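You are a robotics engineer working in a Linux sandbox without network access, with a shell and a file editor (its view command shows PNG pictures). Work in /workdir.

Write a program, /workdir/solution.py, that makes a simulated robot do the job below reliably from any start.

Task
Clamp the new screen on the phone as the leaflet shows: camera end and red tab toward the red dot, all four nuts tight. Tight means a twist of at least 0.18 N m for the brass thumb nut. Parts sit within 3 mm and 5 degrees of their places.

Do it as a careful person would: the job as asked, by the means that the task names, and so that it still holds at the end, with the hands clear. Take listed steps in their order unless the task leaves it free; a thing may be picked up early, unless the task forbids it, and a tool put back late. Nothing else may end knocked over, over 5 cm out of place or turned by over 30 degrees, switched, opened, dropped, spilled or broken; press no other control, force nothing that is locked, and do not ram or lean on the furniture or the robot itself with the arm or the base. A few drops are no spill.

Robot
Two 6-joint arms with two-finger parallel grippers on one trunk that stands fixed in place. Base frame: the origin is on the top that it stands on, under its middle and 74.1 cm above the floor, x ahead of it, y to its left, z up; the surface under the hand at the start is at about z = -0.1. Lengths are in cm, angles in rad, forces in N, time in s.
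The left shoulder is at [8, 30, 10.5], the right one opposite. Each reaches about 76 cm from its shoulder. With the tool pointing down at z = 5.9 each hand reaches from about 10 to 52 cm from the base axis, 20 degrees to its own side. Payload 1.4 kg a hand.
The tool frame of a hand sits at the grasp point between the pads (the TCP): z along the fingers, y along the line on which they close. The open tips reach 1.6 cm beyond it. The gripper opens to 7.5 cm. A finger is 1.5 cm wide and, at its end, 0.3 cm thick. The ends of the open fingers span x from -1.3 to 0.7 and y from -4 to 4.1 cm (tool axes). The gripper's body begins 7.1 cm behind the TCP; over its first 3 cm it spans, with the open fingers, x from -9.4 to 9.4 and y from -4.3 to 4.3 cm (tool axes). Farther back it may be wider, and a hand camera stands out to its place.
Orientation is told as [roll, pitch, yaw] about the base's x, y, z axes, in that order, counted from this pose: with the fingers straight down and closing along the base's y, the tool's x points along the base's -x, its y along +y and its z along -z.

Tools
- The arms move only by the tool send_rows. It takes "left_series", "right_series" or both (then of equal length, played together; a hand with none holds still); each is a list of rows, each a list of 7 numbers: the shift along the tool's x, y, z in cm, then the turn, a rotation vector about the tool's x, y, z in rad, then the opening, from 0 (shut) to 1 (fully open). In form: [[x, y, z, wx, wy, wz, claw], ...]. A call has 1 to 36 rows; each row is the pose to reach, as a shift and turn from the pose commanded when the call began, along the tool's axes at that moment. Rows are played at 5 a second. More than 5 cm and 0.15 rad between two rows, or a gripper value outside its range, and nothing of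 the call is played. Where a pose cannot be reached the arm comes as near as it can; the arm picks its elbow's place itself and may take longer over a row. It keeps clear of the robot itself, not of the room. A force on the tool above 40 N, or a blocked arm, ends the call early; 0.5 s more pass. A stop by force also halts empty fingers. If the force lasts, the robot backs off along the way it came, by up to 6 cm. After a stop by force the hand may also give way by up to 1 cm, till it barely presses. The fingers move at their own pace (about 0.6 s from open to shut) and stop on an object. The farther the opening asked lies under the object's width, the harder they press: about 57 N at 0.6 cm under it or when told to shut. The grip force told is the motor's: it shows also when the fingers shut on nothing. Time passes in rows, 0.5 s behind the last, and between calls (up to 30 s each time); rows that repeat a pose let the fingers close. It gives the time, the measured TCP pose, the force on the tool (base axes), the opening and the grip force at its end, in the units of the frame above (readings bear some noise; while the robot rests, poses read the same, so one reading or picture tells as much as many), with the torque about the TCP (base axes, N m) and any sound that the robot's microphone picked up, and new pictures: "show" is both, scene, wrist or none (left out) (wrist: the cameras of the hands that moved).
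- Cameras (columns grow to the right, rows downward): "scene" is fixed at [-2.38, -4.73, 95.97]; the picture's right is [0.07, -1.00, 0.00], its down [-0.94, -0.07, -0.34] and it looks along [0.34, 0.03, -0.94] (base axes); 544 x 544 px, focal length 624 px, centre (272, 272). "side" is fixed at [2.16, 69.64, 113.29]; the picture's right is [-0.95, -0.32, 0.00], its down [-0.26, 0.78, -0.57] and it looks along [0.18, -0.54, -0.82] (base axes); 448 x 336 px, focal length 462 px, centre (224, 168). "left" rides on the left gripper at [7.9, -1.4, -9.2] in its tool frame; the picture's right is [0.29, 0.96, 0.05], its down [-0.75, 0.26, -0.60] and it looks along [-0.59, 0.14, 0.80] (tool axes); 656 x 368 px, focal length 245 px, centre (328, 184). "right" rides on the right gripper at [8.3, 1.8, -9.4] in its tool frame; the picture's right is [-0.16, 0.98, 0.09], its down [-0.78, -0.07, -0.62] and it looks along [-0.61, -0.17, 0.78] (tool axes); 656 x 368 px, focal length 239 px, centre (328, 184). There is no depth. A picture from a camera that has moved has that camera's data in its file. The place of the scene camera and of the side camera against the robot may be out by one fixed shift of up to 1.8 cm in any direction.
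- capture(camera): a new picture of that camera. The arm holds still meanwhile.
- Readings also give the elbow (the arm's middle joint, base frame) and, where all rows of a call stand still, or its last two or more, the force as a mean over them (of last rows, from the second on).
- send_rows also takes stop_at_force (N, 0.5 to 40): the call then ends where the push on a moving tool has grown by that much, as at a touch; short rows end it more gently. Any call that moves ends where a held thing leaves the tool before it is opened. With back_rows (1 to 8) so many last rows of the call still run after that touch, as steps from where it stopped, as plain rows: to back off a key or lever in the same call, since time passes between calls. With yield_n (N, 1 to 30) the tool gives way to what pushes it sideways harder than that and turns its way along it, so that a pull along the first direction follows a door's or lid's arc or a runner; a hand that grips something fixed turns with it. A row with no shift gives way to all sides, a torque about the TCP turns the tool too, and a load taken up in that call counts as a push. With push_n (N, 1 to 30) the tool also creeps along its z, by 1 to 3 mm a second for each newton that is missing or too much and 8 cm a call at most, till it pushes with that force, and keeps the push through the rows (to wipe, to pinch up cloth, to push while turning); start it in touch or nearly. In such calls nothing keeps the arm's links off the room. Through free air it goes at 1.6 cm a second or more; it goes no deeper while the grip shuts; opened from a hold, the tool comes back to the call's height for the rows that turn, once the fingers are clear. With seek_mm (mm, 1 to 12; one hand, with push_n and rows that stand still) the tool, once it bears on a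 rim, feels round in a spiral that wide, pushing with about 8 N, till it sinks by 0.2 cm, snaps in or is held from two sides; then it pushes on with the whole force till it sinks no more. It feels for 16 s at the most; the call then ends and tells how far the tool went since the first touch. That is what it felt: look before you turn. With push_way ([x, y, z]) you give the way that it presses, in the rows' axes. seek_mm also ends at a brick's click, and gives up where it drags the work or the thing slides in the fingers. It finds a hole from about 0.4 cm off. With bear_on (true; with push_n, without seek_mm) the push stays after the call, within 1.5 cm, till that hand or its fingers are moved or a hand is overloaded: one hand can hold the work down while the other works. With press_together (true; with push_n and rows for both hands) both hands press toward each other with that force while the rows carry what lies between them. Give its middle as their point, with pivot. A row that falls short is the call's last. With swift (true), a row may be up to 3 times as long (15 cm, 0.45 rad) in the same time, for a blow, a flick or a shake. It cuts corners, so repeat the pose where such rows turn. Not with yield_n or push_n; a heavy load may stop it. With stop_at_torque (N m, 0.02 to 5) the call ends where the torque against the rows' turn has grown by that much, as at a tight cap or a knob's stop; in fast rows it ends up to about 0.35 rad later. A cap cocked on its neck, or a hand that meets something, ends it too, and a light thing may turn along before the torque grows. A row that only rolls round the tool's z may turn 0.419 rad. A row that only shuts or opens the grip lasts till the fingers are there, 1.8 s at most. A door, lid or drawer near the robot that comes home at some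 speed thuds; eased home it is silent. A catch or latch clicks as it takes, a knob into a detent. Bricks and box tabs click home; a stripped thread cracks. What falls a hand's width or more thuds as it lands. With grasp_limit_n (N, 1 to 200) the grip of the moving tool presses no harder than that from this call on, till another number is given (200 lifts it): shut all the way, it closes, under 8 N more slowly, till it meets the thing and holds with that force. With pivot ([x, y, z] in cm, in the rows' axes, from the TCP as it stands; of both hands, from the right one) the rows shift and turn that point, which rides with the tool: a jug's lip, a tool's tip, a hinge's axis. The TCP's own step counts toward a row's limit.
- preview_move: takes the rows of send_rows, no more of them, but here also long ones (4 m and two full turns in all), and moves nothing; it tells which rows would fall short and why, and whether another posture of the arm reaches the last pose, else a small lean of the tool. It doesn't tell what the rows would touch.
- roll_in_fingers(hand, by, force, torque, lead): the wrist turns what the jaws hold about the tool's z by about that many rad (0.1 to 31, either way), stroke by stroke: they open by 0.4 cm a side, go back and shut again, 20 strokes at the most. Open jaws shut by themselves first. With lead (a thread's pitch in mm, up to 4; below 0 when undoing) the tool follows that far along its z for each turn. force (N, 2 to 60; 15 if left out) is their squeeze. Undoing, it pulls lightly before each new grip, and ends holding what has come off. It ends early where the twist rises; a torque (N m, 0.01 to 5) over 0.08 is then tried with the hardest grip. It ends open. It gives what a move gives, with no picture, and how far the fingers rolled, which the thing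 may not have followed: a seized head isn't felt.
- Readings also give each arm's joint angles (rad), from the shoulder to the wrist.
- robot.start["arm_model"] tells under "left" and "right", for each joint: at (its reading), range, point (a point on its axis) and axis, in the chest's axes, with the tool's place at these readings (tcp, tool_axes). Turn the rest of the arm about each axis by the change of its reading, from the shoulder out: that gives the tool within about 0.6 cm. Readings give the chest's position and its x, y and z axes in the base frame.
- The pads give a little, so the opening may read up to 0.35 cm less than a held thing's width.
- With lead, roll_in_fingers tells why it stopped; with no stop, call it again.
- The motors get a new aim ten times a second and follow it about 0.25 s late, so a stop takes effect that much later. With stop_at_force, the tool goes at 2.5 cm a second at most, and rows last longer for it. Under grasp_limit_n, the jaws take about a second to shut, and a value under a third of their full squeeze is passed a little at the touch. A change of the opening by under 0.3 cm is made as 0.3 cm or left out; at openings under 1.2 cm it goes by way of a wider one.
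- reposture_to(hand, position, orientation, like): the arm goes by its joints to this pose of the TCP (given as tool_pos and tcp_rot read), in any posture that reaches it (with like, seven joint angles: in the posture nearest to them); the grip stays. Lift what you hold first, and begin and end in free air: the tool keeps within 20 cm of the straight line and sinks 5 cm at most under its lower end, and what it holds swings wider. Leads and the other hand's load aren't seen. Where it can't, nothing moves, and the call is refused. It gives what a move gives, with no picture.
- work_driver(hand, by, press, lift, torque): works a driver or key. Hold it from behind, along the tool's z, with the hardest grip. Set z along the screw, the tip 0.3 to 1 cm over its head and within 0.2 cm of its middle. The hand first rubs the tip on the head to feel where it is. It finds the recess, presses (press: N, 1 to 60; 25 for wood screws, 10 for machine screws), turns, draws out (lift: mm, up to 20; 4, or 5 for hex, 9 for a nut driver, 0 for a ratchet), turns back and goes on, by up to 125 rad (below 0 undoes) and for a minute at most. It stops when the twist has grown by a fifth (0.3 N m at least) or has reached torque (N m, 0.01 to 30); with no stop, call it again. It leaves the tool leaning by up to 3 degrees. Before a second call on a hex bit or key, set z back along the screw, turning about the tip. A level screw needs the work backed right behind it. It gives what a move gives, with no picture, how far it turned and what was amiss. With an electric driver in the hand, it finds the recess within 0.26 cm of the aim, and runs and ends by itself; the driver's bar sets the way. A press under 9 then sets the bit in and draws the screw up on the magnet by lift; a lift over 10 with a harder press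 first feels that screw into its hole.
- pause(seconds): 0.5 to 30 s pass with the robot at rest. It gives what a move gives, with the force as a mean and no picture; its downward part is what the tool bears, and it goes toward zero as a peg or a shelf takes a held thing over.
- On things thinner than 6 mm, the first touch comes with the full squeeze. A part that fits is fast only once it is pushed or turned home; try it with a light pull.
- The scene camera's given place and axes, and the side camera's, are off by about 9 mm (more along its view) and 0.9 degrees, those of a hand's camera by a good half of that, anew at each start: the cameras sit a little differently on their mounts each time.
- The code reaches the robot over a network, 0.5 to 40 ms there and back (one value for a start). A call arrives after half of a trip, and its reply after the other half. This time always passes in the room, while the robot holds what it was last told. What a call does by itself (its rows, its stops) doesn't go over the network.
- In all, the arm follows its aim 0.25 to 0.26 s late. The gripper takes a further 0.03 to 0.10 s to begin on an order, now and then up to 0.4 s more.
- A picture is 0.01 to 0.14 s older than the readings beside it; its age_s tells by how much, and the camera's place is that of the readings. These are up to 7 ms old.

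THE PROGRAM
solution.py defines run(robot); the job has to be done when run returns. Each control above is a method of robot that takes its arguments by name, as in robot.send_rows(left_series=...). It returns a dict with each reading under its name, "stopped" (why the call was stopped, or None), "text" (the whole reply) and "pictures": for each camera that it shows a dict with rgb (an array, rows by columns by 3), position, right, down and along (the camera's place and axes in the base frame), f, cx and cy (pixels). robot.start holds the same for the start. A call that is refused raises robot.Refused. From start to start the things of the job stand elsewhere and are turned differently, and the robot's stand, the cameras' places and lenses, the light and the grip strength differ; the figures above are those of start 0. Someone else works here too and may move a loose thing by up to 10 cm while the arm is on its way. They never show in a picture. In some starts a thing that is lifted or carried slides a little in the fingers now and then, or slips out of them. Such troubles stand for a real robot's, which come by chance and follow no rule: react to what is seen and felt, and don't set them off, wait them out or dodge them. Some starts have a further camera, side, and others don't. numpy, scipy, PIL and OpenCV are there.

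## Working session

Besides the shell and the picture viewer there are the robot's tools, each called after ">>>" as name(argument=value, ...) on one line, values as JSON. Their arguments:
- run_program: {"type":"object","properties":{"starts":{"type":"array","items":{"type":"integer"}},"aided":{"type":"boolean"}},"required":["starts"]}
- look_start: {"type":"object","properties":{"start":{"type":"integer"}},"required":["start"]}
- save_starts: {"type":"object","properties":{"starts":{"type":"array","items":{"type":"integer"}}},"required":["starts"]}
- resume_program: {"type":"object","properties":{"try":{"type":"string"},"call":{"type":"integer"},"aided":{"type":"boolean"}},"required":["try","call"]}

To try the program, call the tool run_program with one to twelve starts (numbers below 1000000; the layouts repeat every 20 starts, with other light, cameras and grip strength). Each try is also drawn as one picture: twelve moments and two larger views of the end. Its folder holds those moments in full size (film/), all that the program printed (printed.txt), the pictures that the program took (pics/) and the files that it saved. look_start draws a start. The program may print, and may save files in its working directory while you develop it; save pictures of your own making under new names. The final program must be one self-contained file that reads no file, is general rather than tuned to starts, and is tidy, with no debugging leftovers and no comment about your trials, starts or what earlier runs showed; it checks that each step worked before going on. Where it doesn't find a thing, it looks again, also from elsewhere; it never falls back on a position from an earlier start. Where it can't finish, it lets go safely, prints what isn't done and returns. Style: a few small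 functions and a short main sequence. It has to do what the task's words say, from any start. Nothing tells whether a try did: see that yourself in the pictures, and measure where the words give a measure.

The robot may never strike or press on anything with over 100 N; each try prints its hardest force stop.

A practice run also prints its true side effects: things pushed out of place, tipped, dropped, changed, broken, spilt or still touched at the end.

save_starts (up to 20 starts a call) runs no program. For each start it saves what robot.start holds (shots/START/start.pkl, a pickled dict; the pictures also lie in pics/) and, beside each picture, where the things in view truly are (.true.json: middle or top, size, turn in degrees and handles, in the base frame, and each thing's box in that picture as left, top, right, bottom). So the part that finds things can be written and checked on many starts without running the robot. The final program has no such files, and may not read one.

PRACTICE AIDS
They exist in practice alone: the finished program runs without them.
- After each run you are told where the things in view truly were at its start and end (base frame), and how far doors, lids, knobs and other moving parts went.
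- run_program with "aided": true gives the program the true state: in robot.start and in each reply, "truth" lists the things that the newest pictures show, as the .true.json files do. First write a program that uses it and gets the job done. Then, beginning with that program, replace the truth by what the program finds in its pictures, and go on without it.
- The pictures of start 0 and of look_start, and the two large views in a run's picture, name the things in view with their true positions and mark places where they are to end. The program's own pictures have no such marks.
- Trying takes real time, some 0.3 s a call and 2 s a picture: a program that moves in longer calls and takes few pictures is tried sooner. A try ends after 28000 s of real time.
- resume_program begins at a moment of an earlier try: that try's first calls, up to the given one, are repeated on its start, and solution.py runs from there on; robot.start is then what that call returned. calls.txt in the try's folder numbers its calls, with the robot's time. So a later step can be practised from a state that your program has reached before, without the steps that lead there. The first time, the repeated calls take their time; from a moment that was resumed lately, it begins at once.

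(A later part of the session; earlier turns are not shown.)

View /workdir/v/a.png

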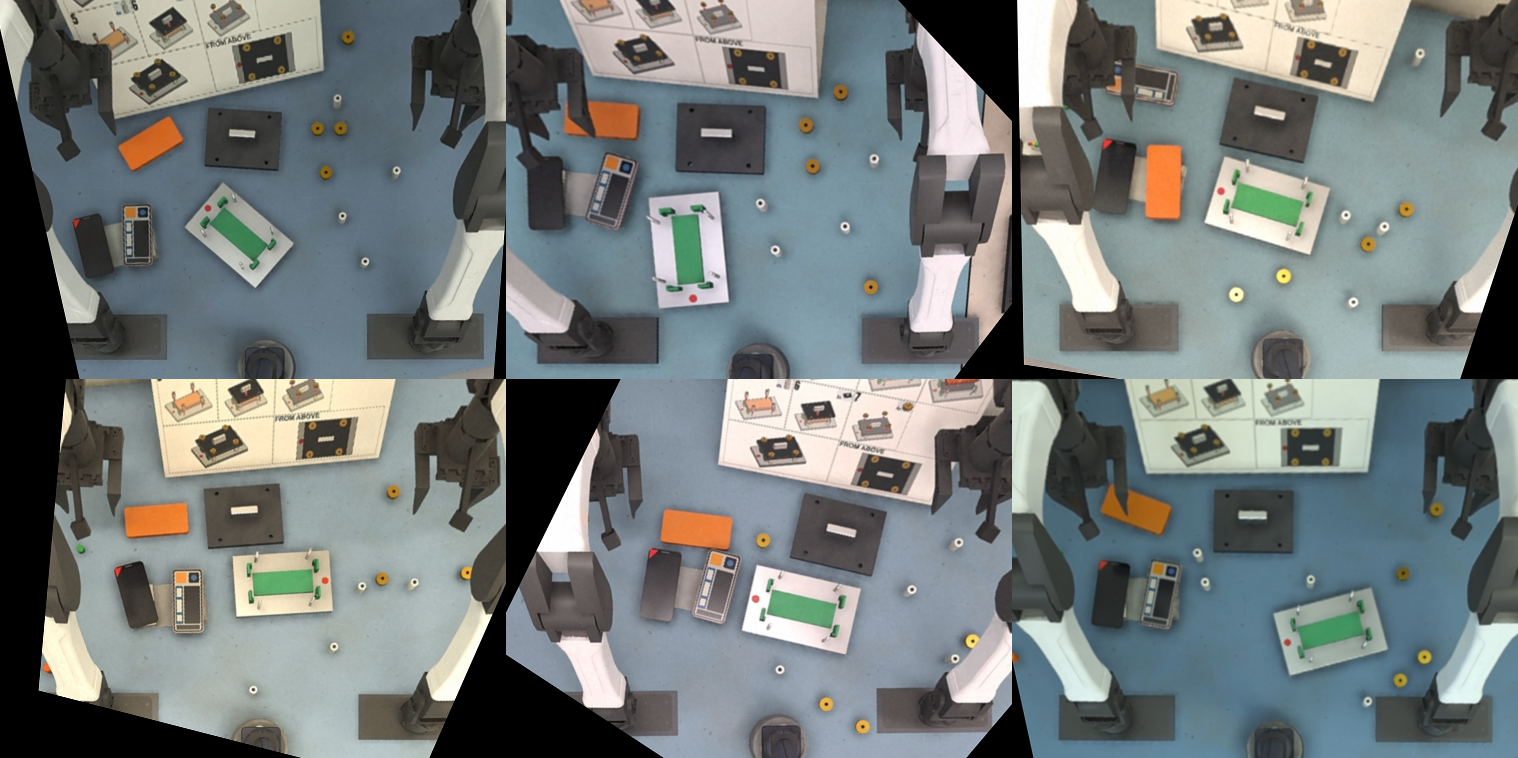

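```bash
cd /workdir && for f in src/*.py; do echo "#### $f"; cat $f; done
```

```text
#### src/10_geometry.py
"""Clamp the new screen on the phone: phone, screen, pad, sleeves, plate, nuts.

Lengths are in cm and angles in rad; a pose is a 4 x 4 matrix.
"""
from collections import namedtuple
from itertools import product

import cv2
import numpy as np
from numpy.linalg import inv, norm
from scipy.spatial.transform import Rotation

UP = np.array([0.0, 0.0, 1.0])
FINGERS_DOWN = np.diag([-1.0, 1.0, -1.0, 1.0])
CORNERS = ((1, 1), (-1, 1), (-1, -1), (1, -1))


class Trouble(Exception):
    """A step did not work."""


# ---------------------------------------------------------------- poses

def frame(shift=(0, 0, 0), turn=(0, 0, 0)):
    pose = np.eye(4)
    pose[:3, :3] = cv2.Rodrigues(np.array(turn, float))[0]
    pose[:3, 3] = shift
    return pose


def difference(a, b):
    """Shift and turn that lead from pose a to pose b, in the axes of a."""
    step = inv(a) @ b
    return np.r_[step[:3, 3], Rotation.from_matrix(step[:3, :3]).as_rotvec()]


def apply(pose, points):
    return np.asarray(points) @ pose[:3, :3].T + pose[:3, 3]


def raised(pose, height):
    return frame(height * UP) @ pose


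def scaled(pose, factor):
    return frame(pose[:3, 3] * (factor - 1)) @ pose


def heading(pose):
    return np.arctan2(pose[1, 0], pose[0, 0])


def wrapped(angle):
    return (angle + np.pi) % (2 * np.pi) - np.pi


def levelled(pose):
    return frame(pose[:3, 3], heading(pose) * UP)


def tilt(pose):
    return np.arccos(np.clip(abs(pose[2, 2]), 0, 1))


def apart(a, b):
    """Level distance between two poses."""
    return norm(a[:2, 3] - b[:2, 3])


def tool_at(point, yaw=0.0, lean=0.0):
    """Fingers down at a point; a lean tips them away from the hand's camera."""
    return frame(point, yaw * UP) @ frame(turn=(0, -lean, 0)) @ FINGERS_DOWN


#### src/20_shapes.py
# ---------------------------------------------------------------- shapes

GREEN, RED, WARM, PALE, DARK, ANY = range(6)    # how a face differs from its surroundings
LENIENCE = np.array([0, 0, 0, 0, 0.7, 1])       # what an edge counts for without that difference


class Solid:
    """An upright convex prism. Its outline shows as `tone`, the rim of its top as `rim`."""

    def __init__(self, ring, low, high, tone, rim=None):
        self.ring, self.low, self.high, self.tone, self.rim = np.array(ring, float), low, high, tone, rim
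        sides = np.roll(self.ring, -1, 0) - self.ring
        lengths = norm(sides, axis=1)
        self.along = np.c_[sides / lengths[:, None], 0 * lengths]
        self.out = np.cross(self.along, UP)
        counts = (lengths / 0.3).astype(int) + 1
        self.side = np.repeat(np.arange(len(counts)), counts)
        share = np.concatenate([(np.arange(n) + 0.5) / n for n in counts])
        self.marks = np.c_[self.ring[self.side] + share[:, None] * sides[self.side], 0 * share]

    def shifted(self, by):
        return Solid(self.ring + by[:2], self.low + by[2], self.high + by[2], self.tone, self.rim)

    def vertices(self):
        return np.array([[x, y, z] for x, y in self.ring for z in (self.low, self.high)])

    def edges(self, eye):
        """Rows of point, direction, inward direction and tone for the edges that face the eye."""
        if self.tone is None:
            return np.zeros((0, 10))
        facing = (((eye[:2] - self.ring) * self.out[:, :2]).sum(1) > 0) & (self.high > self.low)
        near, along, out = facing[self.side], self.along[self.side], self.out[self.side]
        one = np.ones(len(near))
        rows = [np.c_[self.marks + self.high * UP, along, -out, self.tone * one][~near],
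                np.c_[self.marks + self.low * UP, along, np.outer(one, UP), self.tone * one][near]]
        if self.rim is not None:
            rows.append(np.c_[self.marks + self.high * UP, along, -out, self.rim * one][near])
        for corner in self.ring[facing != np.roll(facing, 1)]:
            rows += [[[*corner, z, *UP, *(self.ring.mean(0) - corner), 0, self.tone]]
                     for z in np.arange(self.low + 0.15, self.high - 0.1, 0.2)]
        return np.vstack(rows)

    def hides(self, eye, points, margin=0.12):
        planes = np.vstack([self.out, UP, -UP])
        gap = np.r_[(self.out[:, :2] * self.ring).sum(1) + margin, self.high - 0.02, -self.low] - points @ planes.T
        rate = (eye - points) @ planes.T + 1e-9
        return np.where(rate < 0, gap / rate, 0).max(1) < np.where(rate > 0, gap / rate, 1).min(1)


def box(x, y, half_x, half_y, *rest, radius=0.0):
    arc = np.linspace(0, np.pi / 2, 5 if radius else 1)
    return Solid([[x + a * (half_x - radius) + radius * np.cos(t + k * np.pi / 2),
                   y + b * (half_y - radius) + radius * np.sin(t + k * np.pi / 2)]
                  for k, (a, b) in enumerate(CORNERS) for t in arc], *rest)


def disc(x, y, radius, *rest):
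    count = 16 if radius < 0.5 else 32
    arc = np.arange(count) * 2 * np.pi / count
    return Solid(np.c_[np.cos(arc), np.sin(arc)] * radius / np.cos(np.pi / count) + [x, y], *rest)


def visible_edges(solids, eye):
    rows = [solid.edges(eye) for solid in solids]
    owner = np.repeat(np.arange(len(rows)), [len(r) for r in rows])
    rows = np.vstack(rows)
    seen = np.ones(len(rows), bool)
    for k, solid in enumerate(solids):
        if solid.high > solid.low:
            seen &= (owner == k) | ~solid.hides(eye, rows[:, :3])
    return rows[seen]


class Fingers:
    """The outline of the open fingers as the hand's camera sees it, in the tool's frame."""
    low = high = 0
    LINE = np.array([[-5.439, 0.219, -3.903], [-0.657, -0.032, 1.401], [0.673, 0.04, 1.61],
                     [0.548, 0.326, 1.262], [0.561, 0.76, -1.21], [0.557, 2.476, -5.317]])
    STRETCHES = ((0.35, 0.93, 12, (0, 1, 0)), (0.25, 0.75, 4, (0, 1, 0)), (0.45, 0.55, 3, (0, 0, -1)),
                 (0.1, 0.85, 10, (0, -1, 0)), (0.08, 0.85, 14, (0, -1, 0)))

    def __init__(self, width):
        self.half = np.array([0, width / 2, 0])

    def edges(self, eye):
        rows = np.array([[*(a + t * (b - a) + self.half), *(b - a), *inward, DARK]
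                         for a, b, (*span, inward) in zip(self.LINE, self.LINE[1:], self.STRETCHES)
                         for t in np.linspace(*span)])
        return np.vstack([rows, rows * ([1, -1, 1] * 3 + [1])])

    def hulls(self):
        knee = [[-2.9, 0.1, -1.3], [0.7, 0.1, -1.3]]
        root = [[0.7, 0.3, -7], [0.7, 2.9, -6], [-7, 0.3, -7]]
        pieces = np.vstack([self.LINE[1:5], knee]), np.vstack([self.LINE[[0, 4, 5]], knee, root])
        body = np.array([[x, y, z] for x, z in ((1.2, -6.4), (-9, -6.4), (1.2, -10)) for y in (-6.5, 6.5)])
        return [(piece + self.half) * [1, side, 1] for piece in pieces for side in (-1, 1)] + [body]


#### src/25_parts.py
# ---------------------------------------------------------------- the parts, at scale 1
# A part's origin is the middle of its underside; that of the base lies on top of its slab.
# The red dot, the phone's camera and the red tab all lie toward -x.

SLAB, STUD_TOP = 1.45, 4.29
STUDS = [np.array([a * 5.029, b * 4.623, 0]) for a, b in CORNERS]
BASE = ([box(0, 0, 9.5, 5.983, 0, 0, PALE), box(0, 0, 5.822, 2.2, 0, 0.6, GREEN), disc(-8.345, 0, 0.678, 0.04, 0.04, RED)]
        + [box(a * 6.591, b * 2.616, 0.293, 0.994, 0, 2.116, GREEN) for a, b in CORNERS]
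        + [box(a * 6.146, b * 3.317, 0.152, 0.293, 0, 2.116, GREEN) for a, b in CORNERS]
        + [disc(x, y, 0.288, 0, STUD_TOP, ANY) for x, y, _ in STUDS])

# grip: half of the width that the fingers close on, height of their tips, and their force
Kind = namedtuple("Kind", "name solids size ways half_grip tips force seats")
PHONE = Kind("phone", [box(0, 0, 6.2, 2.95, 0, 0.7, None, radius=0.8), box(0, 0, 6.03, 2.786, 0.7, 0.7, DARK, radius=0.58),
                       box(0, 0, 5.745, 2.54, 0.7, 0.7, PALE, radius=0.41), box(0.803, 0.824, 3.645, 1.525, 0.7, 0.7, DARK),
                       box(-4.442, 1.232, 1, 1, 0.7, 0.7, DARK, radius=0.3), box(-4.442, -1.236, 1, 1, 0.7, 0.7, WARM)],
             (6.2, 2.95, 0.7), 1, 2.95, 0.1, 20, [(0, 0, 0.6)])
SCREEN = Kind("screen", [box(0, 0, 6.2, 2.94, 0, 0.25, DARK, radius=0.76),
                         Solid([[-5.987, -2.751], [-4.165, -2.751], [-5.987, -1.285]], 0.25, 0.25, RED)],
              (6.2, 2.95, 0.25), 1, 2.95, -0.15, 10, [(0, 0, 1.3)])
PAD = Kind("pad", [box(0, 0, 6.15, 2.89, 0.12, 0.98, WARM, PALE, radius=0.6)], (6.15, 2.9, 1), 2, 2.9, 0.25, 5, [(0, 0, 1.55)])
SLEEVE = Kind("sleeve", [disc(0, 0, 0.75, 0.14, 2.6, PALE, PALE), disc(0, 0, 0.33, 2.6, 2.6, DARK)],
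              (0.75, 0.75, 2.6), 0, 0.75, 1.4, 12, STUDS)
PLATE = Kind("plate", [box(0, 0, 7.5, 5.8, 0, 0.96, ANY, ANY), box(0, 0, 2.58, 0.69, 0.96, 3.1, None),
                       box(0, 0, 2.58, 0.69, 3.1, 3.1, PALE)] + [disc(x, y, 0.38, 0.96, 0.96, ANY) for x, y, _ in STUDS],
             (7.5, 5.8, 3.2), 2, 0.7, 1.3, 50, [(0, 0, 2.6)])
NUT = Kind("nut", [disc(0, 0, 1.18, 0.62, 1.3, WARM, PALE), disc(0, 0, 0.295, 1.3, 1.3, DARK)],
           (1.2, 1.2, 1.3), 0, 1.2, 0.3, 15, [stud + 3.56 * UP for stud in STUDS])


#### src/30_vision.py
# ---------------------------------------------------------------- fitting shapes to pictures

Fit = namedtuple("Fit", "pose share count")     # edge points that were met: their share in the worst direction, their count


def tones(colour):
    red, green, blue = np.moveaxis(np.maximum(colour, 0), -1, 0)
    total = red + green + blue + 30
    return np.stack([(green - np.maximum(red, blue)) / total / 0.06, (red - np.maximum(green, blue)) / total / 0.1,
                     (red - blue) / total / 0.15, np.log(red + 20) / 0.15, -np.log(total) / 0.25, 0 * total])


class Photo:
    """A picture, the pose of its camera, and a mask of what is covered by the hand."""

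    def __init__(self, picture):
        self.rgb = cv2.GaussianBlur(np.asarray(picture["rgb"], np.float32), (0, 0), 0.7)
        self.focal, self.centre = picture["f"], np.array([picture["cx"], picture["cy"]]) - 0.5
        axes = np.transpose([picture["right"], picture["down"], picture["along"]])
        self.pose = frame(picture["position"], Rotation.from_matrix(axes).as_rotvec())
        self.covered = np.ones(self.rgb.shape[:2], np.uint8)
        self.covered[4:-4, 4:-4] = 0
        self.tones = tones(self.rgb)

    def pixels(self, points):
        return points[..., :2] / np.maximum(points[..., 2:], 0.5) * self.focal + self.centre

    def index(self, pixels):
        height, width = self.covered.shape
        return (np.clip(pixels[..., 1] + 0.5, 0, height - 1).astype(int),
                np.clip(pixels[..., 0] + 0.5, 0, width - 1).astype(int))

    def cover(self, pose, hulls):
        for points in hulls:
            hull = cv2.convexHull(self.pixels(apply(inv(self.pose) @ pose, points)).round().astype(np.int32))
            cv2.fillConvexPoly(self.covered, hull, 1)
            cv2.polylines(self.covered, [hull], True, 1, 6)

    def outline(self, solids, view):
        """Points, pixels, outward normals and tones of the solids' edges; view is their pose in the camera."""
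        rows = visible_edges(solids, inv(view)[:3, 3])
        at, ahead, inside = (self.pixels(apply(view, rows[:, :3] + 0.01 * step))
                             for step in (0, rows[:, 3:6], rows[:, 6:9]))
        normal = (ahead - at)[:, ::-1] * [1, -1]
        normal *= (-np.sign(((inside - at) * normal).sum(1)) / (norm(normal, axis=1) + 1e-12))[:, None]
        return rows[:, :3], at, normal, rows[:, 9].astype(int)

    def nearest_edges(self, at, normal, tone, reach):
        """How far along each normal the picture has an edge of the right tone, and how clear it is."""
        steps = np.arange(-reach - 2.5, reach + 2.6, 0.5)
        lines, aside = at[:, None] + steps[:, None] * normal[:, None], (normal[:, ::-1] * [0.7, -0.7])[:, None]
        colour = sum(cv2.remap(self.rgb, (lines + k * aside).astype(np.float32), None, cv2.INTER_CUBIC,
                               borderMode=cv2.BORDER_REPLICATE) for k in (-1, 1)) / 2
        each = np.arange(len(at))
        level = tones(colour)[tone, each]
        right_way = np.clip(level[:, 2:-8] - level[:, 8:-2] + LENIENCE[tone, None], 0, 1)
        slope, steps = norm(colour[:, 6:-4] - colour[:, 4:-6], axis=2), steps[6:-6]
        before, here, after = slope[:, :-2], slope[:, 1:-1], slope[:, 2:]
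        clear = (here >= before) * (here > after) * (here > 4) * right_way[:, 1:-1] * here / (here + 15)
        best = each, (clear * np.exp(-0.8 * (steps / reach) ** 2)).argmax(1)
        between = np.clip((after - before) / np.maximum(2 * here - before - after, 1e-3), -1, 1) / 4
        return (steps + between)[best], clear[best] * (clear[best] > 0.15)

    def slide(self, solids, view, span):
        """The view, shifted by up to span to where the tones suit the outline best."""
        points, _, normal, tone = self.outline(solids, view)
< truncated lines 287-292 >
...x, y, 0] + d * ray for x, y, d in product(across, across, (-1, -0.5, 0, 0.5, 1))])
        at = self.pixels(points + shifts[:, None])
        gap = 1.5 + 0.05 * span * self.focal / points[:, 2].mean()
        inner, outer = (self.tones[(tone, *self.index(at + way * gap * normal))] for way in (-1, 1))
        score = (np.clip(inner - outer, -1, 1) * (self.covered[self.index(at)] == 0)).mean(1)
        return frame(shifts[np.argmax(score - 0.03 * norm(shifts, axis=1) / span)]) @ view

    def search(self, solids, guess, scale, doubt, span):
        """The best of several fits that begin up to span from the guess."""
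        best, view = Fit(guess, 0.0, 0), scaled(inv(self.pose) @ guess, 1 / scale)
        for turn in (0, 1, -1):
            start = self.slide(solids, self.slide(solids, view @ frame(turn=turn * doubt[5] * UP), span), 0.6)
            best = max(best, self.fit(solids, guess, scale, doubt, start), key=lambda fit: fit.share)
            if best.share > 0.8:
                break
        return best

    def fit(self, solids, guess, scale, doubt, view=None, reaches=(8, 5, 3, 2, 2)):
        """The pose of the solids, near a guess that has these six standard deviations."""
        start = scaled(inv(self.pose) @ guess, 1 / scale)
        view = start if view is None else view
        firmness = 1 / np.square(doubt)
        for reach in reaches:
            outline = self.outline(solids, view)
            seen = (self.covered[self.index(outline[1])] == 0) & (apply(view, outline[0])[:, 2] > 2)
            if seen.sum() < 10:
                return Fit(guess, 0.0, 0)
            points, at, normal, tone = (values[seen] for values in outline)
            off, clear = self.nearest_edges(at, normal, tone, reach)
            rays = apply(view, points)
            pull = (np.c_[normal, -(normal * rays[:, :2]).sum(1) / rays[:, 2]] * self.focal / rays[:, 2:]) @ view[:3, :3]
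            rates, step, moved = np.c_[pull, np.cross(points, pull)], np.zeros(6), difference(start, view)
            for width in (1, 0.6, 0.35, 0.25, 0.25):
                weighted = rates.T * clear / (1 + ((off - rates @ step) / (width * reach)) ** 2) ** 2 / (0.4 * reach) ** 2
                step = np.linalg.solve(weighted @ rates + np.diag(firmness), weighted @ off - firmness * moved)
            view = view @ frame(step[:3], step[3:])
        met = (clear > 0) & (abs(off - rates @ step) < 1)
        trace_fit(self, at + (rates @ step)[:, None] * normal, met)  #DEV
        shares = np.linalg.eigvals(np.linalg.solve(normal.T @ normal + np.eye(2), normal[met].T @ normal[met]))
        return Fit(self.pose @ scaled(view, scale), shares.real.min(), met.sum())


#### src/40_arm.py
# ---------------------------------------------------------------- one arm

class Arm:
    """An arm that is steered by its joints, so that their friction, play and zero errors can be made up for."""
    JOINTS = [0, 1, 3, 4, 5, 6]
    SLACK = np.array([0.009, 0.021, 0.013, 0.014, 0.014, 0.012])    # how far friction keeps a joint from its aim
    FLEX = np.array([0, 0.075, 0.05, 0.17, 0.15, 0.12])             # share of that gap by which the reading runs ahead
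    PLAY = np.array([0.0023, 0, 0, 0, 0, 0])                        # gear play that gravity does not take up

    def __init__(self, robot, side):
        self.robot, self.side = robot, side
        model, chest = robot.start["arm_model"][side], np.round(robot.start["chest position"], 1)
        self.zero, self.points, self.axes, limits = (np.array(model[key])[self.JOINTS]
                                                     for key in ("at", "point", "axis", "range"))
        self.points += chest
        self.lowest, self.highest = limits[:, 0] + 0.025, limits[:, 1] - 0.025
        self.tool = frame(model["tcp"] + chest, Rotation.from_matrix(np.transpose(model["tool_axes"])).as_rotvec())
        self.offset = np.zeros(6)                       # true minus read joint angles
        self.claw = 1.0
        self.note(robot.start, self.zero)
        self.mount = inv(self.pose()) @ Photo(robot.start["pictures"][side]).pose

    def note(self, reply, aim):
        """Take in the readings; without an aim, the arm is holding still where it was stopped."""
        self.reply, self.width = reply, reply[self.side + "_gripper_width"]
        turn = Rotation.from_euler("xyz", reply[self.side + "_tcp_rot"]).as_rotvec()
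        joints = np.array(reply[self.side + "_joint angles"])[self.JOINTS]
        pose, rates = self.chain(joints)
        miss = difference(pose, frame(reply[self.side + "_tool_pos"], turn) @ FINGERS_DOWN)
        weighted = rates.T * np.square([0.055] * 3 + [1] * 3)       # blend the two noisy readings
        joints += np.linalg.solve(weighted @ rates + np.eye(6), weighted @ miss)
        self.aim = joints if aim is None else aim
        self.joints = joints - self.FLEX * (self.aim - joints) - self.PLAY * np.tanh((self.aim - joints) / 0.002)

    def chain(self, joints):
        """The tool's pose and its Jacobian, in the tool's axes."""
        pose, lines = np.eye(4), []
        for axis, point, angle in zip(self.axes, self.points, joints - self.zero):
            lines.append((pose[:3, :3] @ axis, apply(pose, point)))
            step = frame(turn=axis * angle)
            step[:3, 3] = point - step[:3, :3] @ point
            pose = pose @ step
        pose = pose @ self.tool
        axes, points = np.swapaxes(lines, 0, 1)
        return pose, np.hstack([np.cross(axes, pose[:3, 3] - points) @ pose[:3, :3], axes @ pose[:3, :3]]).T

    def pose(self, joints=None):
        """Where the tool truly is at these readings, by default the latest."""
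        return self.chain((self.joints if joints is None else joints) + self.offset)[0]

    def bearing(self, pose):
        return np.arctan2(*(pose[:2, 3] - self.points[0, :2])[::-1])

    def solve(self, target, margin=0.015, joints=None):
        """Readings that bring the tool to the target, and by how much its joints' ends make it miss."""
        if joints is None:
            twist = wrapped(heading(target @ FINGERS_DOWN) - self.bearing(target))
            joints = np.r_[self.bearing(target) * self.axes[0, 2], self.zero[1:5], twist * self.axes[5, 2]]
        low = self.lowest + margin - np.minimum(self.offset, 0)
        high = self.highest - margin - np.maximum(self.offset, 0)
        weight = np.array([1, 1, 1, 5, 5, 5])
        for _ in range(25):
            joints = np.clip(joints, low, high)
            pose, rates = self.chain(joints + self.offset)
            miss, rates = difference(pose, target) * weight, rates * weight[:, None]
            step = np.linalg.lstsq(rates, miss, rcond=None)[0]
            free = ~((joints <= low) & (step < 0) | (joints >= high) & (step > 0))
            step = np.linalg.lstsq(rates * free, miss, rcond=None)[0]
            if abs(step).max() < 1e-4:
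                break
            joints = joints + step * min(1, 0.5 / abs(step).max())
        return np.clip(joints, low, high), norm(miss)

    def spaced(self, aims):
        """The aims, with more put in where they lie further apart than a row may go."""
        rows = [self.aim]
        for aim in np.clip(aims, self.lowest, self.highest):
            step = difference(self.chain(rows[-1])[0], self.chain(aim)[0])
            rows += list(np.linspace(rows[-1], aim, int(max(norm(step[:3]) / 4.5, norm(step[3:]) / 0.14)) + 2)[1:])
        return rows[1:]

    def send(self, aims, **options):
        """Play a list of joint aims."""
        aims = self.spaced(aims)
        for first in range(0, len(aims), 36):
            batch, origin = aims[first:first + 36], self.chain(self.aim)[0]
            rows = [[*difference(origin, self.chain(aim)[0]).tolist(), float(self.claw)] for aim in batch]
            reply = self.robot.send_rows(**{self.side + "_series": rows}, **options)
            stopped = reply["stopped"] or "out of reach" in reply["text"] and "out of reach"
            self.note(reply, None if stopped else batch[-1])
            trace_move(self)  #DEV
            if stopped:
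                raise Trouble(f"the {self.side} arm was stopped ({stopped})")

    def line(self, start, target, pace):
        """Joint angles along a straight line from the joints `start` to a pose, `pace` cm to a row."""
        goal = self.solve(target)[0]
        a, b = self.pose(start), self.pose(goal)
        count = int(max(norm((b - a)[:3, 3]) / pace, norm(difference(a, b)[3:]) / 0.11, abs(goal - start).max() / 0.13)) + 1
        path = []
        for share in np.arange(1, count) / count:
            between = start + share * (goal - start)
            pose = self.pose(between)
            pose[:3, 3] = a[:3, 3] + share * (b - a)[:3, 3]
            path.append(self.solve(pose, joints=between)[0])
        return path + [goal]

    def move(self, *targets, pace=3.0, **options):
        path = [self.joints]
        for target in targets:
            path += self.line(path[-1], target, pace)
        aims = list(path[1:] + np.clip(np.diff(path, axis=0) / 0.003, -0.75, 0.75) * self.SLACK)
        self.send(aims + aims[-1:], **options)

    def nudge(self, step, rows=1, **options):
        """A short step of the joints, each aim running ahead by what the friction takes."""
        way, lag = np.sign(step) * (abs(step) > 0.0012), self.aim - self.joints
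        lead = np.where(way, way * np.clip(way * lag, 0.7 * self.SLACK, 1.7 * self.SLACK), lag)
        self.send([self.joints + lead + way * abs(step) * min(1, k / rows) for k in range(1, rows + 2)], **options)

    def creep(self, target, **options):
        miss = difference(self.pose(), target)
        step = self.solve(target, joints=self.joints)[0] - self.joints
        self.nudge(step, 1 + int(norm(miss[:3]) / 0.5 + norm(miss[3:]) / 0.08), **options)

    def correction(self, target, point, round_part):
        """Steps of shoulder and wrist that bring a point of the tool to where the target has it.

        A round part may turn, so that the wrist's roll, with its short lever, can do the fine work.
        """
        pose, rates = self.chain(self.joints + self.offset)
        miss = difference(pose @ frame(point), target @ frame(point))
        rates[:3] += np.cross(rates[3:].T, point).T
        rows, used = ([0, 1, 2], [0, 1, 0, 0, 1, 1]) if round_part else ([0, 1, 2, 5], [0, 1, 0, 1, 1, 1])
        return np.linalg.lstsq(rates[rows] * used, miss[rows], rcond=None)[0]

    def poise(self, target, height):
        """Hover so that the shoulder alone, which swings true whatever its friction, can lower the tool to the target."""
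        goal = self.solve(target, joints=self.joints)[0]
        goal[1] -= height / self.chain(goal)[1][2, 1]
        self.creep(self.pose(goal))

    def trim(self, target, point, round_part):
        """While hovering, correct with the wrist until the point would come down on its place."""
        for _ in range(8):
            step = self.correction(target, point, round_part)
            trace("    trim", step * 1e3)  #DEV
            step *= abs(step) > [1, 1, 1, 0.003, 0.0025, 0.005]
            if not step.any():
                break
            self.nudge(0.85 * step)

    def dip(self, depth):
        step = depth / -(self.pose()[2, :3] @ self.chain(self.joints + self.offset)[1][:3, 1])
        self.nudge(np.array([0, step, 0, 0, 0, 0]), 1 + int(abs(depth) / 0.25))

    def lower(self, target):
        """Go down to the target in short steps, and tell how far above it the tool was held up."""
        gaps = [np.inf, np.inf, (self.pose() - target)[2, 3]]
        while gaps[-1] > 0.1 and gaps[-3] - gaps[-1] > 0.12:
            self.creep(raised(target, max(gaps[-1] - 0.4, -0.1)))
            gaps.append((self.pose() - target)[2, 3])
        return gaps[-1]

    def grip(self, width, force=None, rows=2):
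        self.claw = min(1.0, width / 7.5)
        rest = self.joints + np.clip(self.aim - self.joints, -0.7 * self.SLACK, 0.7 * self.SLACK)
        self.send([rest] * rows, **({"grasp_limit_n": force} if force else {}))

    def look(self):
        photo = Photo(self.robot.capture(camera=self.side)["pictures"][self.side])
        photo.pose = self.pose() @ self.mount
        photo.cover(self.pose(), Fingers(self.width).hulls())
        trace_photo(self, photo)  #DEV
        return photo

    def calibrate(self):
        """Find how the camera sits on the hand from the outline of the fingers."""
        photo = Photo(self.robot.capture(camera=self.side)["pictures"][self.side])
        fit = photo.search([Fingers(self.width)], photo.pose @ inv(self.mount), 1, [0.5] * 3 + [0.007] * 3, 1.2)
        self.mount = inv(fit.pose) @ photo.pose


#### src/45_survey.py
# ---------------------------------------------------------------- where the base and the arms truly are

class Survey:
    """A Kalman filter over both arms' joint offsets, the pose of the base and the size of the parts."""
    NOISE = np.diag(np.square([0.1, 0.1, 0.1, 0.004, 0.004, 0.005]))
    DRIFT = np.diag(np.square([0.0005] * 12 + [0.015, 0.015, 0, 0.001, 0]))
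    SHOVE = np.diag(np.square([0] * 12 + [1, 1, 0, 0.1, 0]))

    def __init__(self, arms, base, scale):
        self.arms = arms
        self.adopt(np.r_[np.zeros(12), base[:3, 3], heading(base), scale])
        self.spread = np.diag(np.square([0] * 12 + [2, 2, 0.6, 0.03, 0.02]))
        for k, arm in enumerate(arms):      # the offsets turn the tool much more than they shift it
            shifts = arm.chain(arm.zero)[1][:3] / 0.8
            loose = np.diag(1 / np.square([0.04, 0.04, 0.04, 0.06, 0.06, 0.09]))
            self.spread[6 * k:6 * k + 6, 6 * k:6 * k + 6] = inv(loose + shifts.T @ shifts)

    def adopt(self, state):
        self.state, self.base, self.scale = state, frame(state[12:15], state[15] * UP), state[16]
        self.bench = state[14] - SLAB * self.scale
        self.arms[0].offset, self.arms[1].offset = state[:6], state[6:12]

    def update(self, arm, view):
        """Take in the pose of the base as the arm's camera sees it."""
        view, before = scaled(view, 1 / self.scale), self.state

        def misfit(state):
            self.adopt(state)
            return difference(arm.pose(), self.base @ inv(arm.mount @ scaled(view, self.scale)))

        state, spread = before, self.spread + self.DRIFT
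        for turn in range(3):
            miss = misfit(state)
            rates = np.transpose([(misfit(state + step) - miss) / 1e-5 for step in np.eye(17) * 1e-5])
            if turn == 0 and miss @ np.linalg.solve(rates @ spread @ rates.T + self.NOISE, miss) > 25:
                spread = spread + self.SHOVE
            gain = spread @ rates.T @ inv(rates @ spread @ rates.T + self.NOISE)
            if turn == 0: trace("survey miss", miss * [10, 10, 10, 1e3, 1e3, 1e3])  #DEV
            state = before - gain @ (miss + rates @ (before - state))
        self.spread = spread - gain @ rates @ spread
        self.adopt(state)
```

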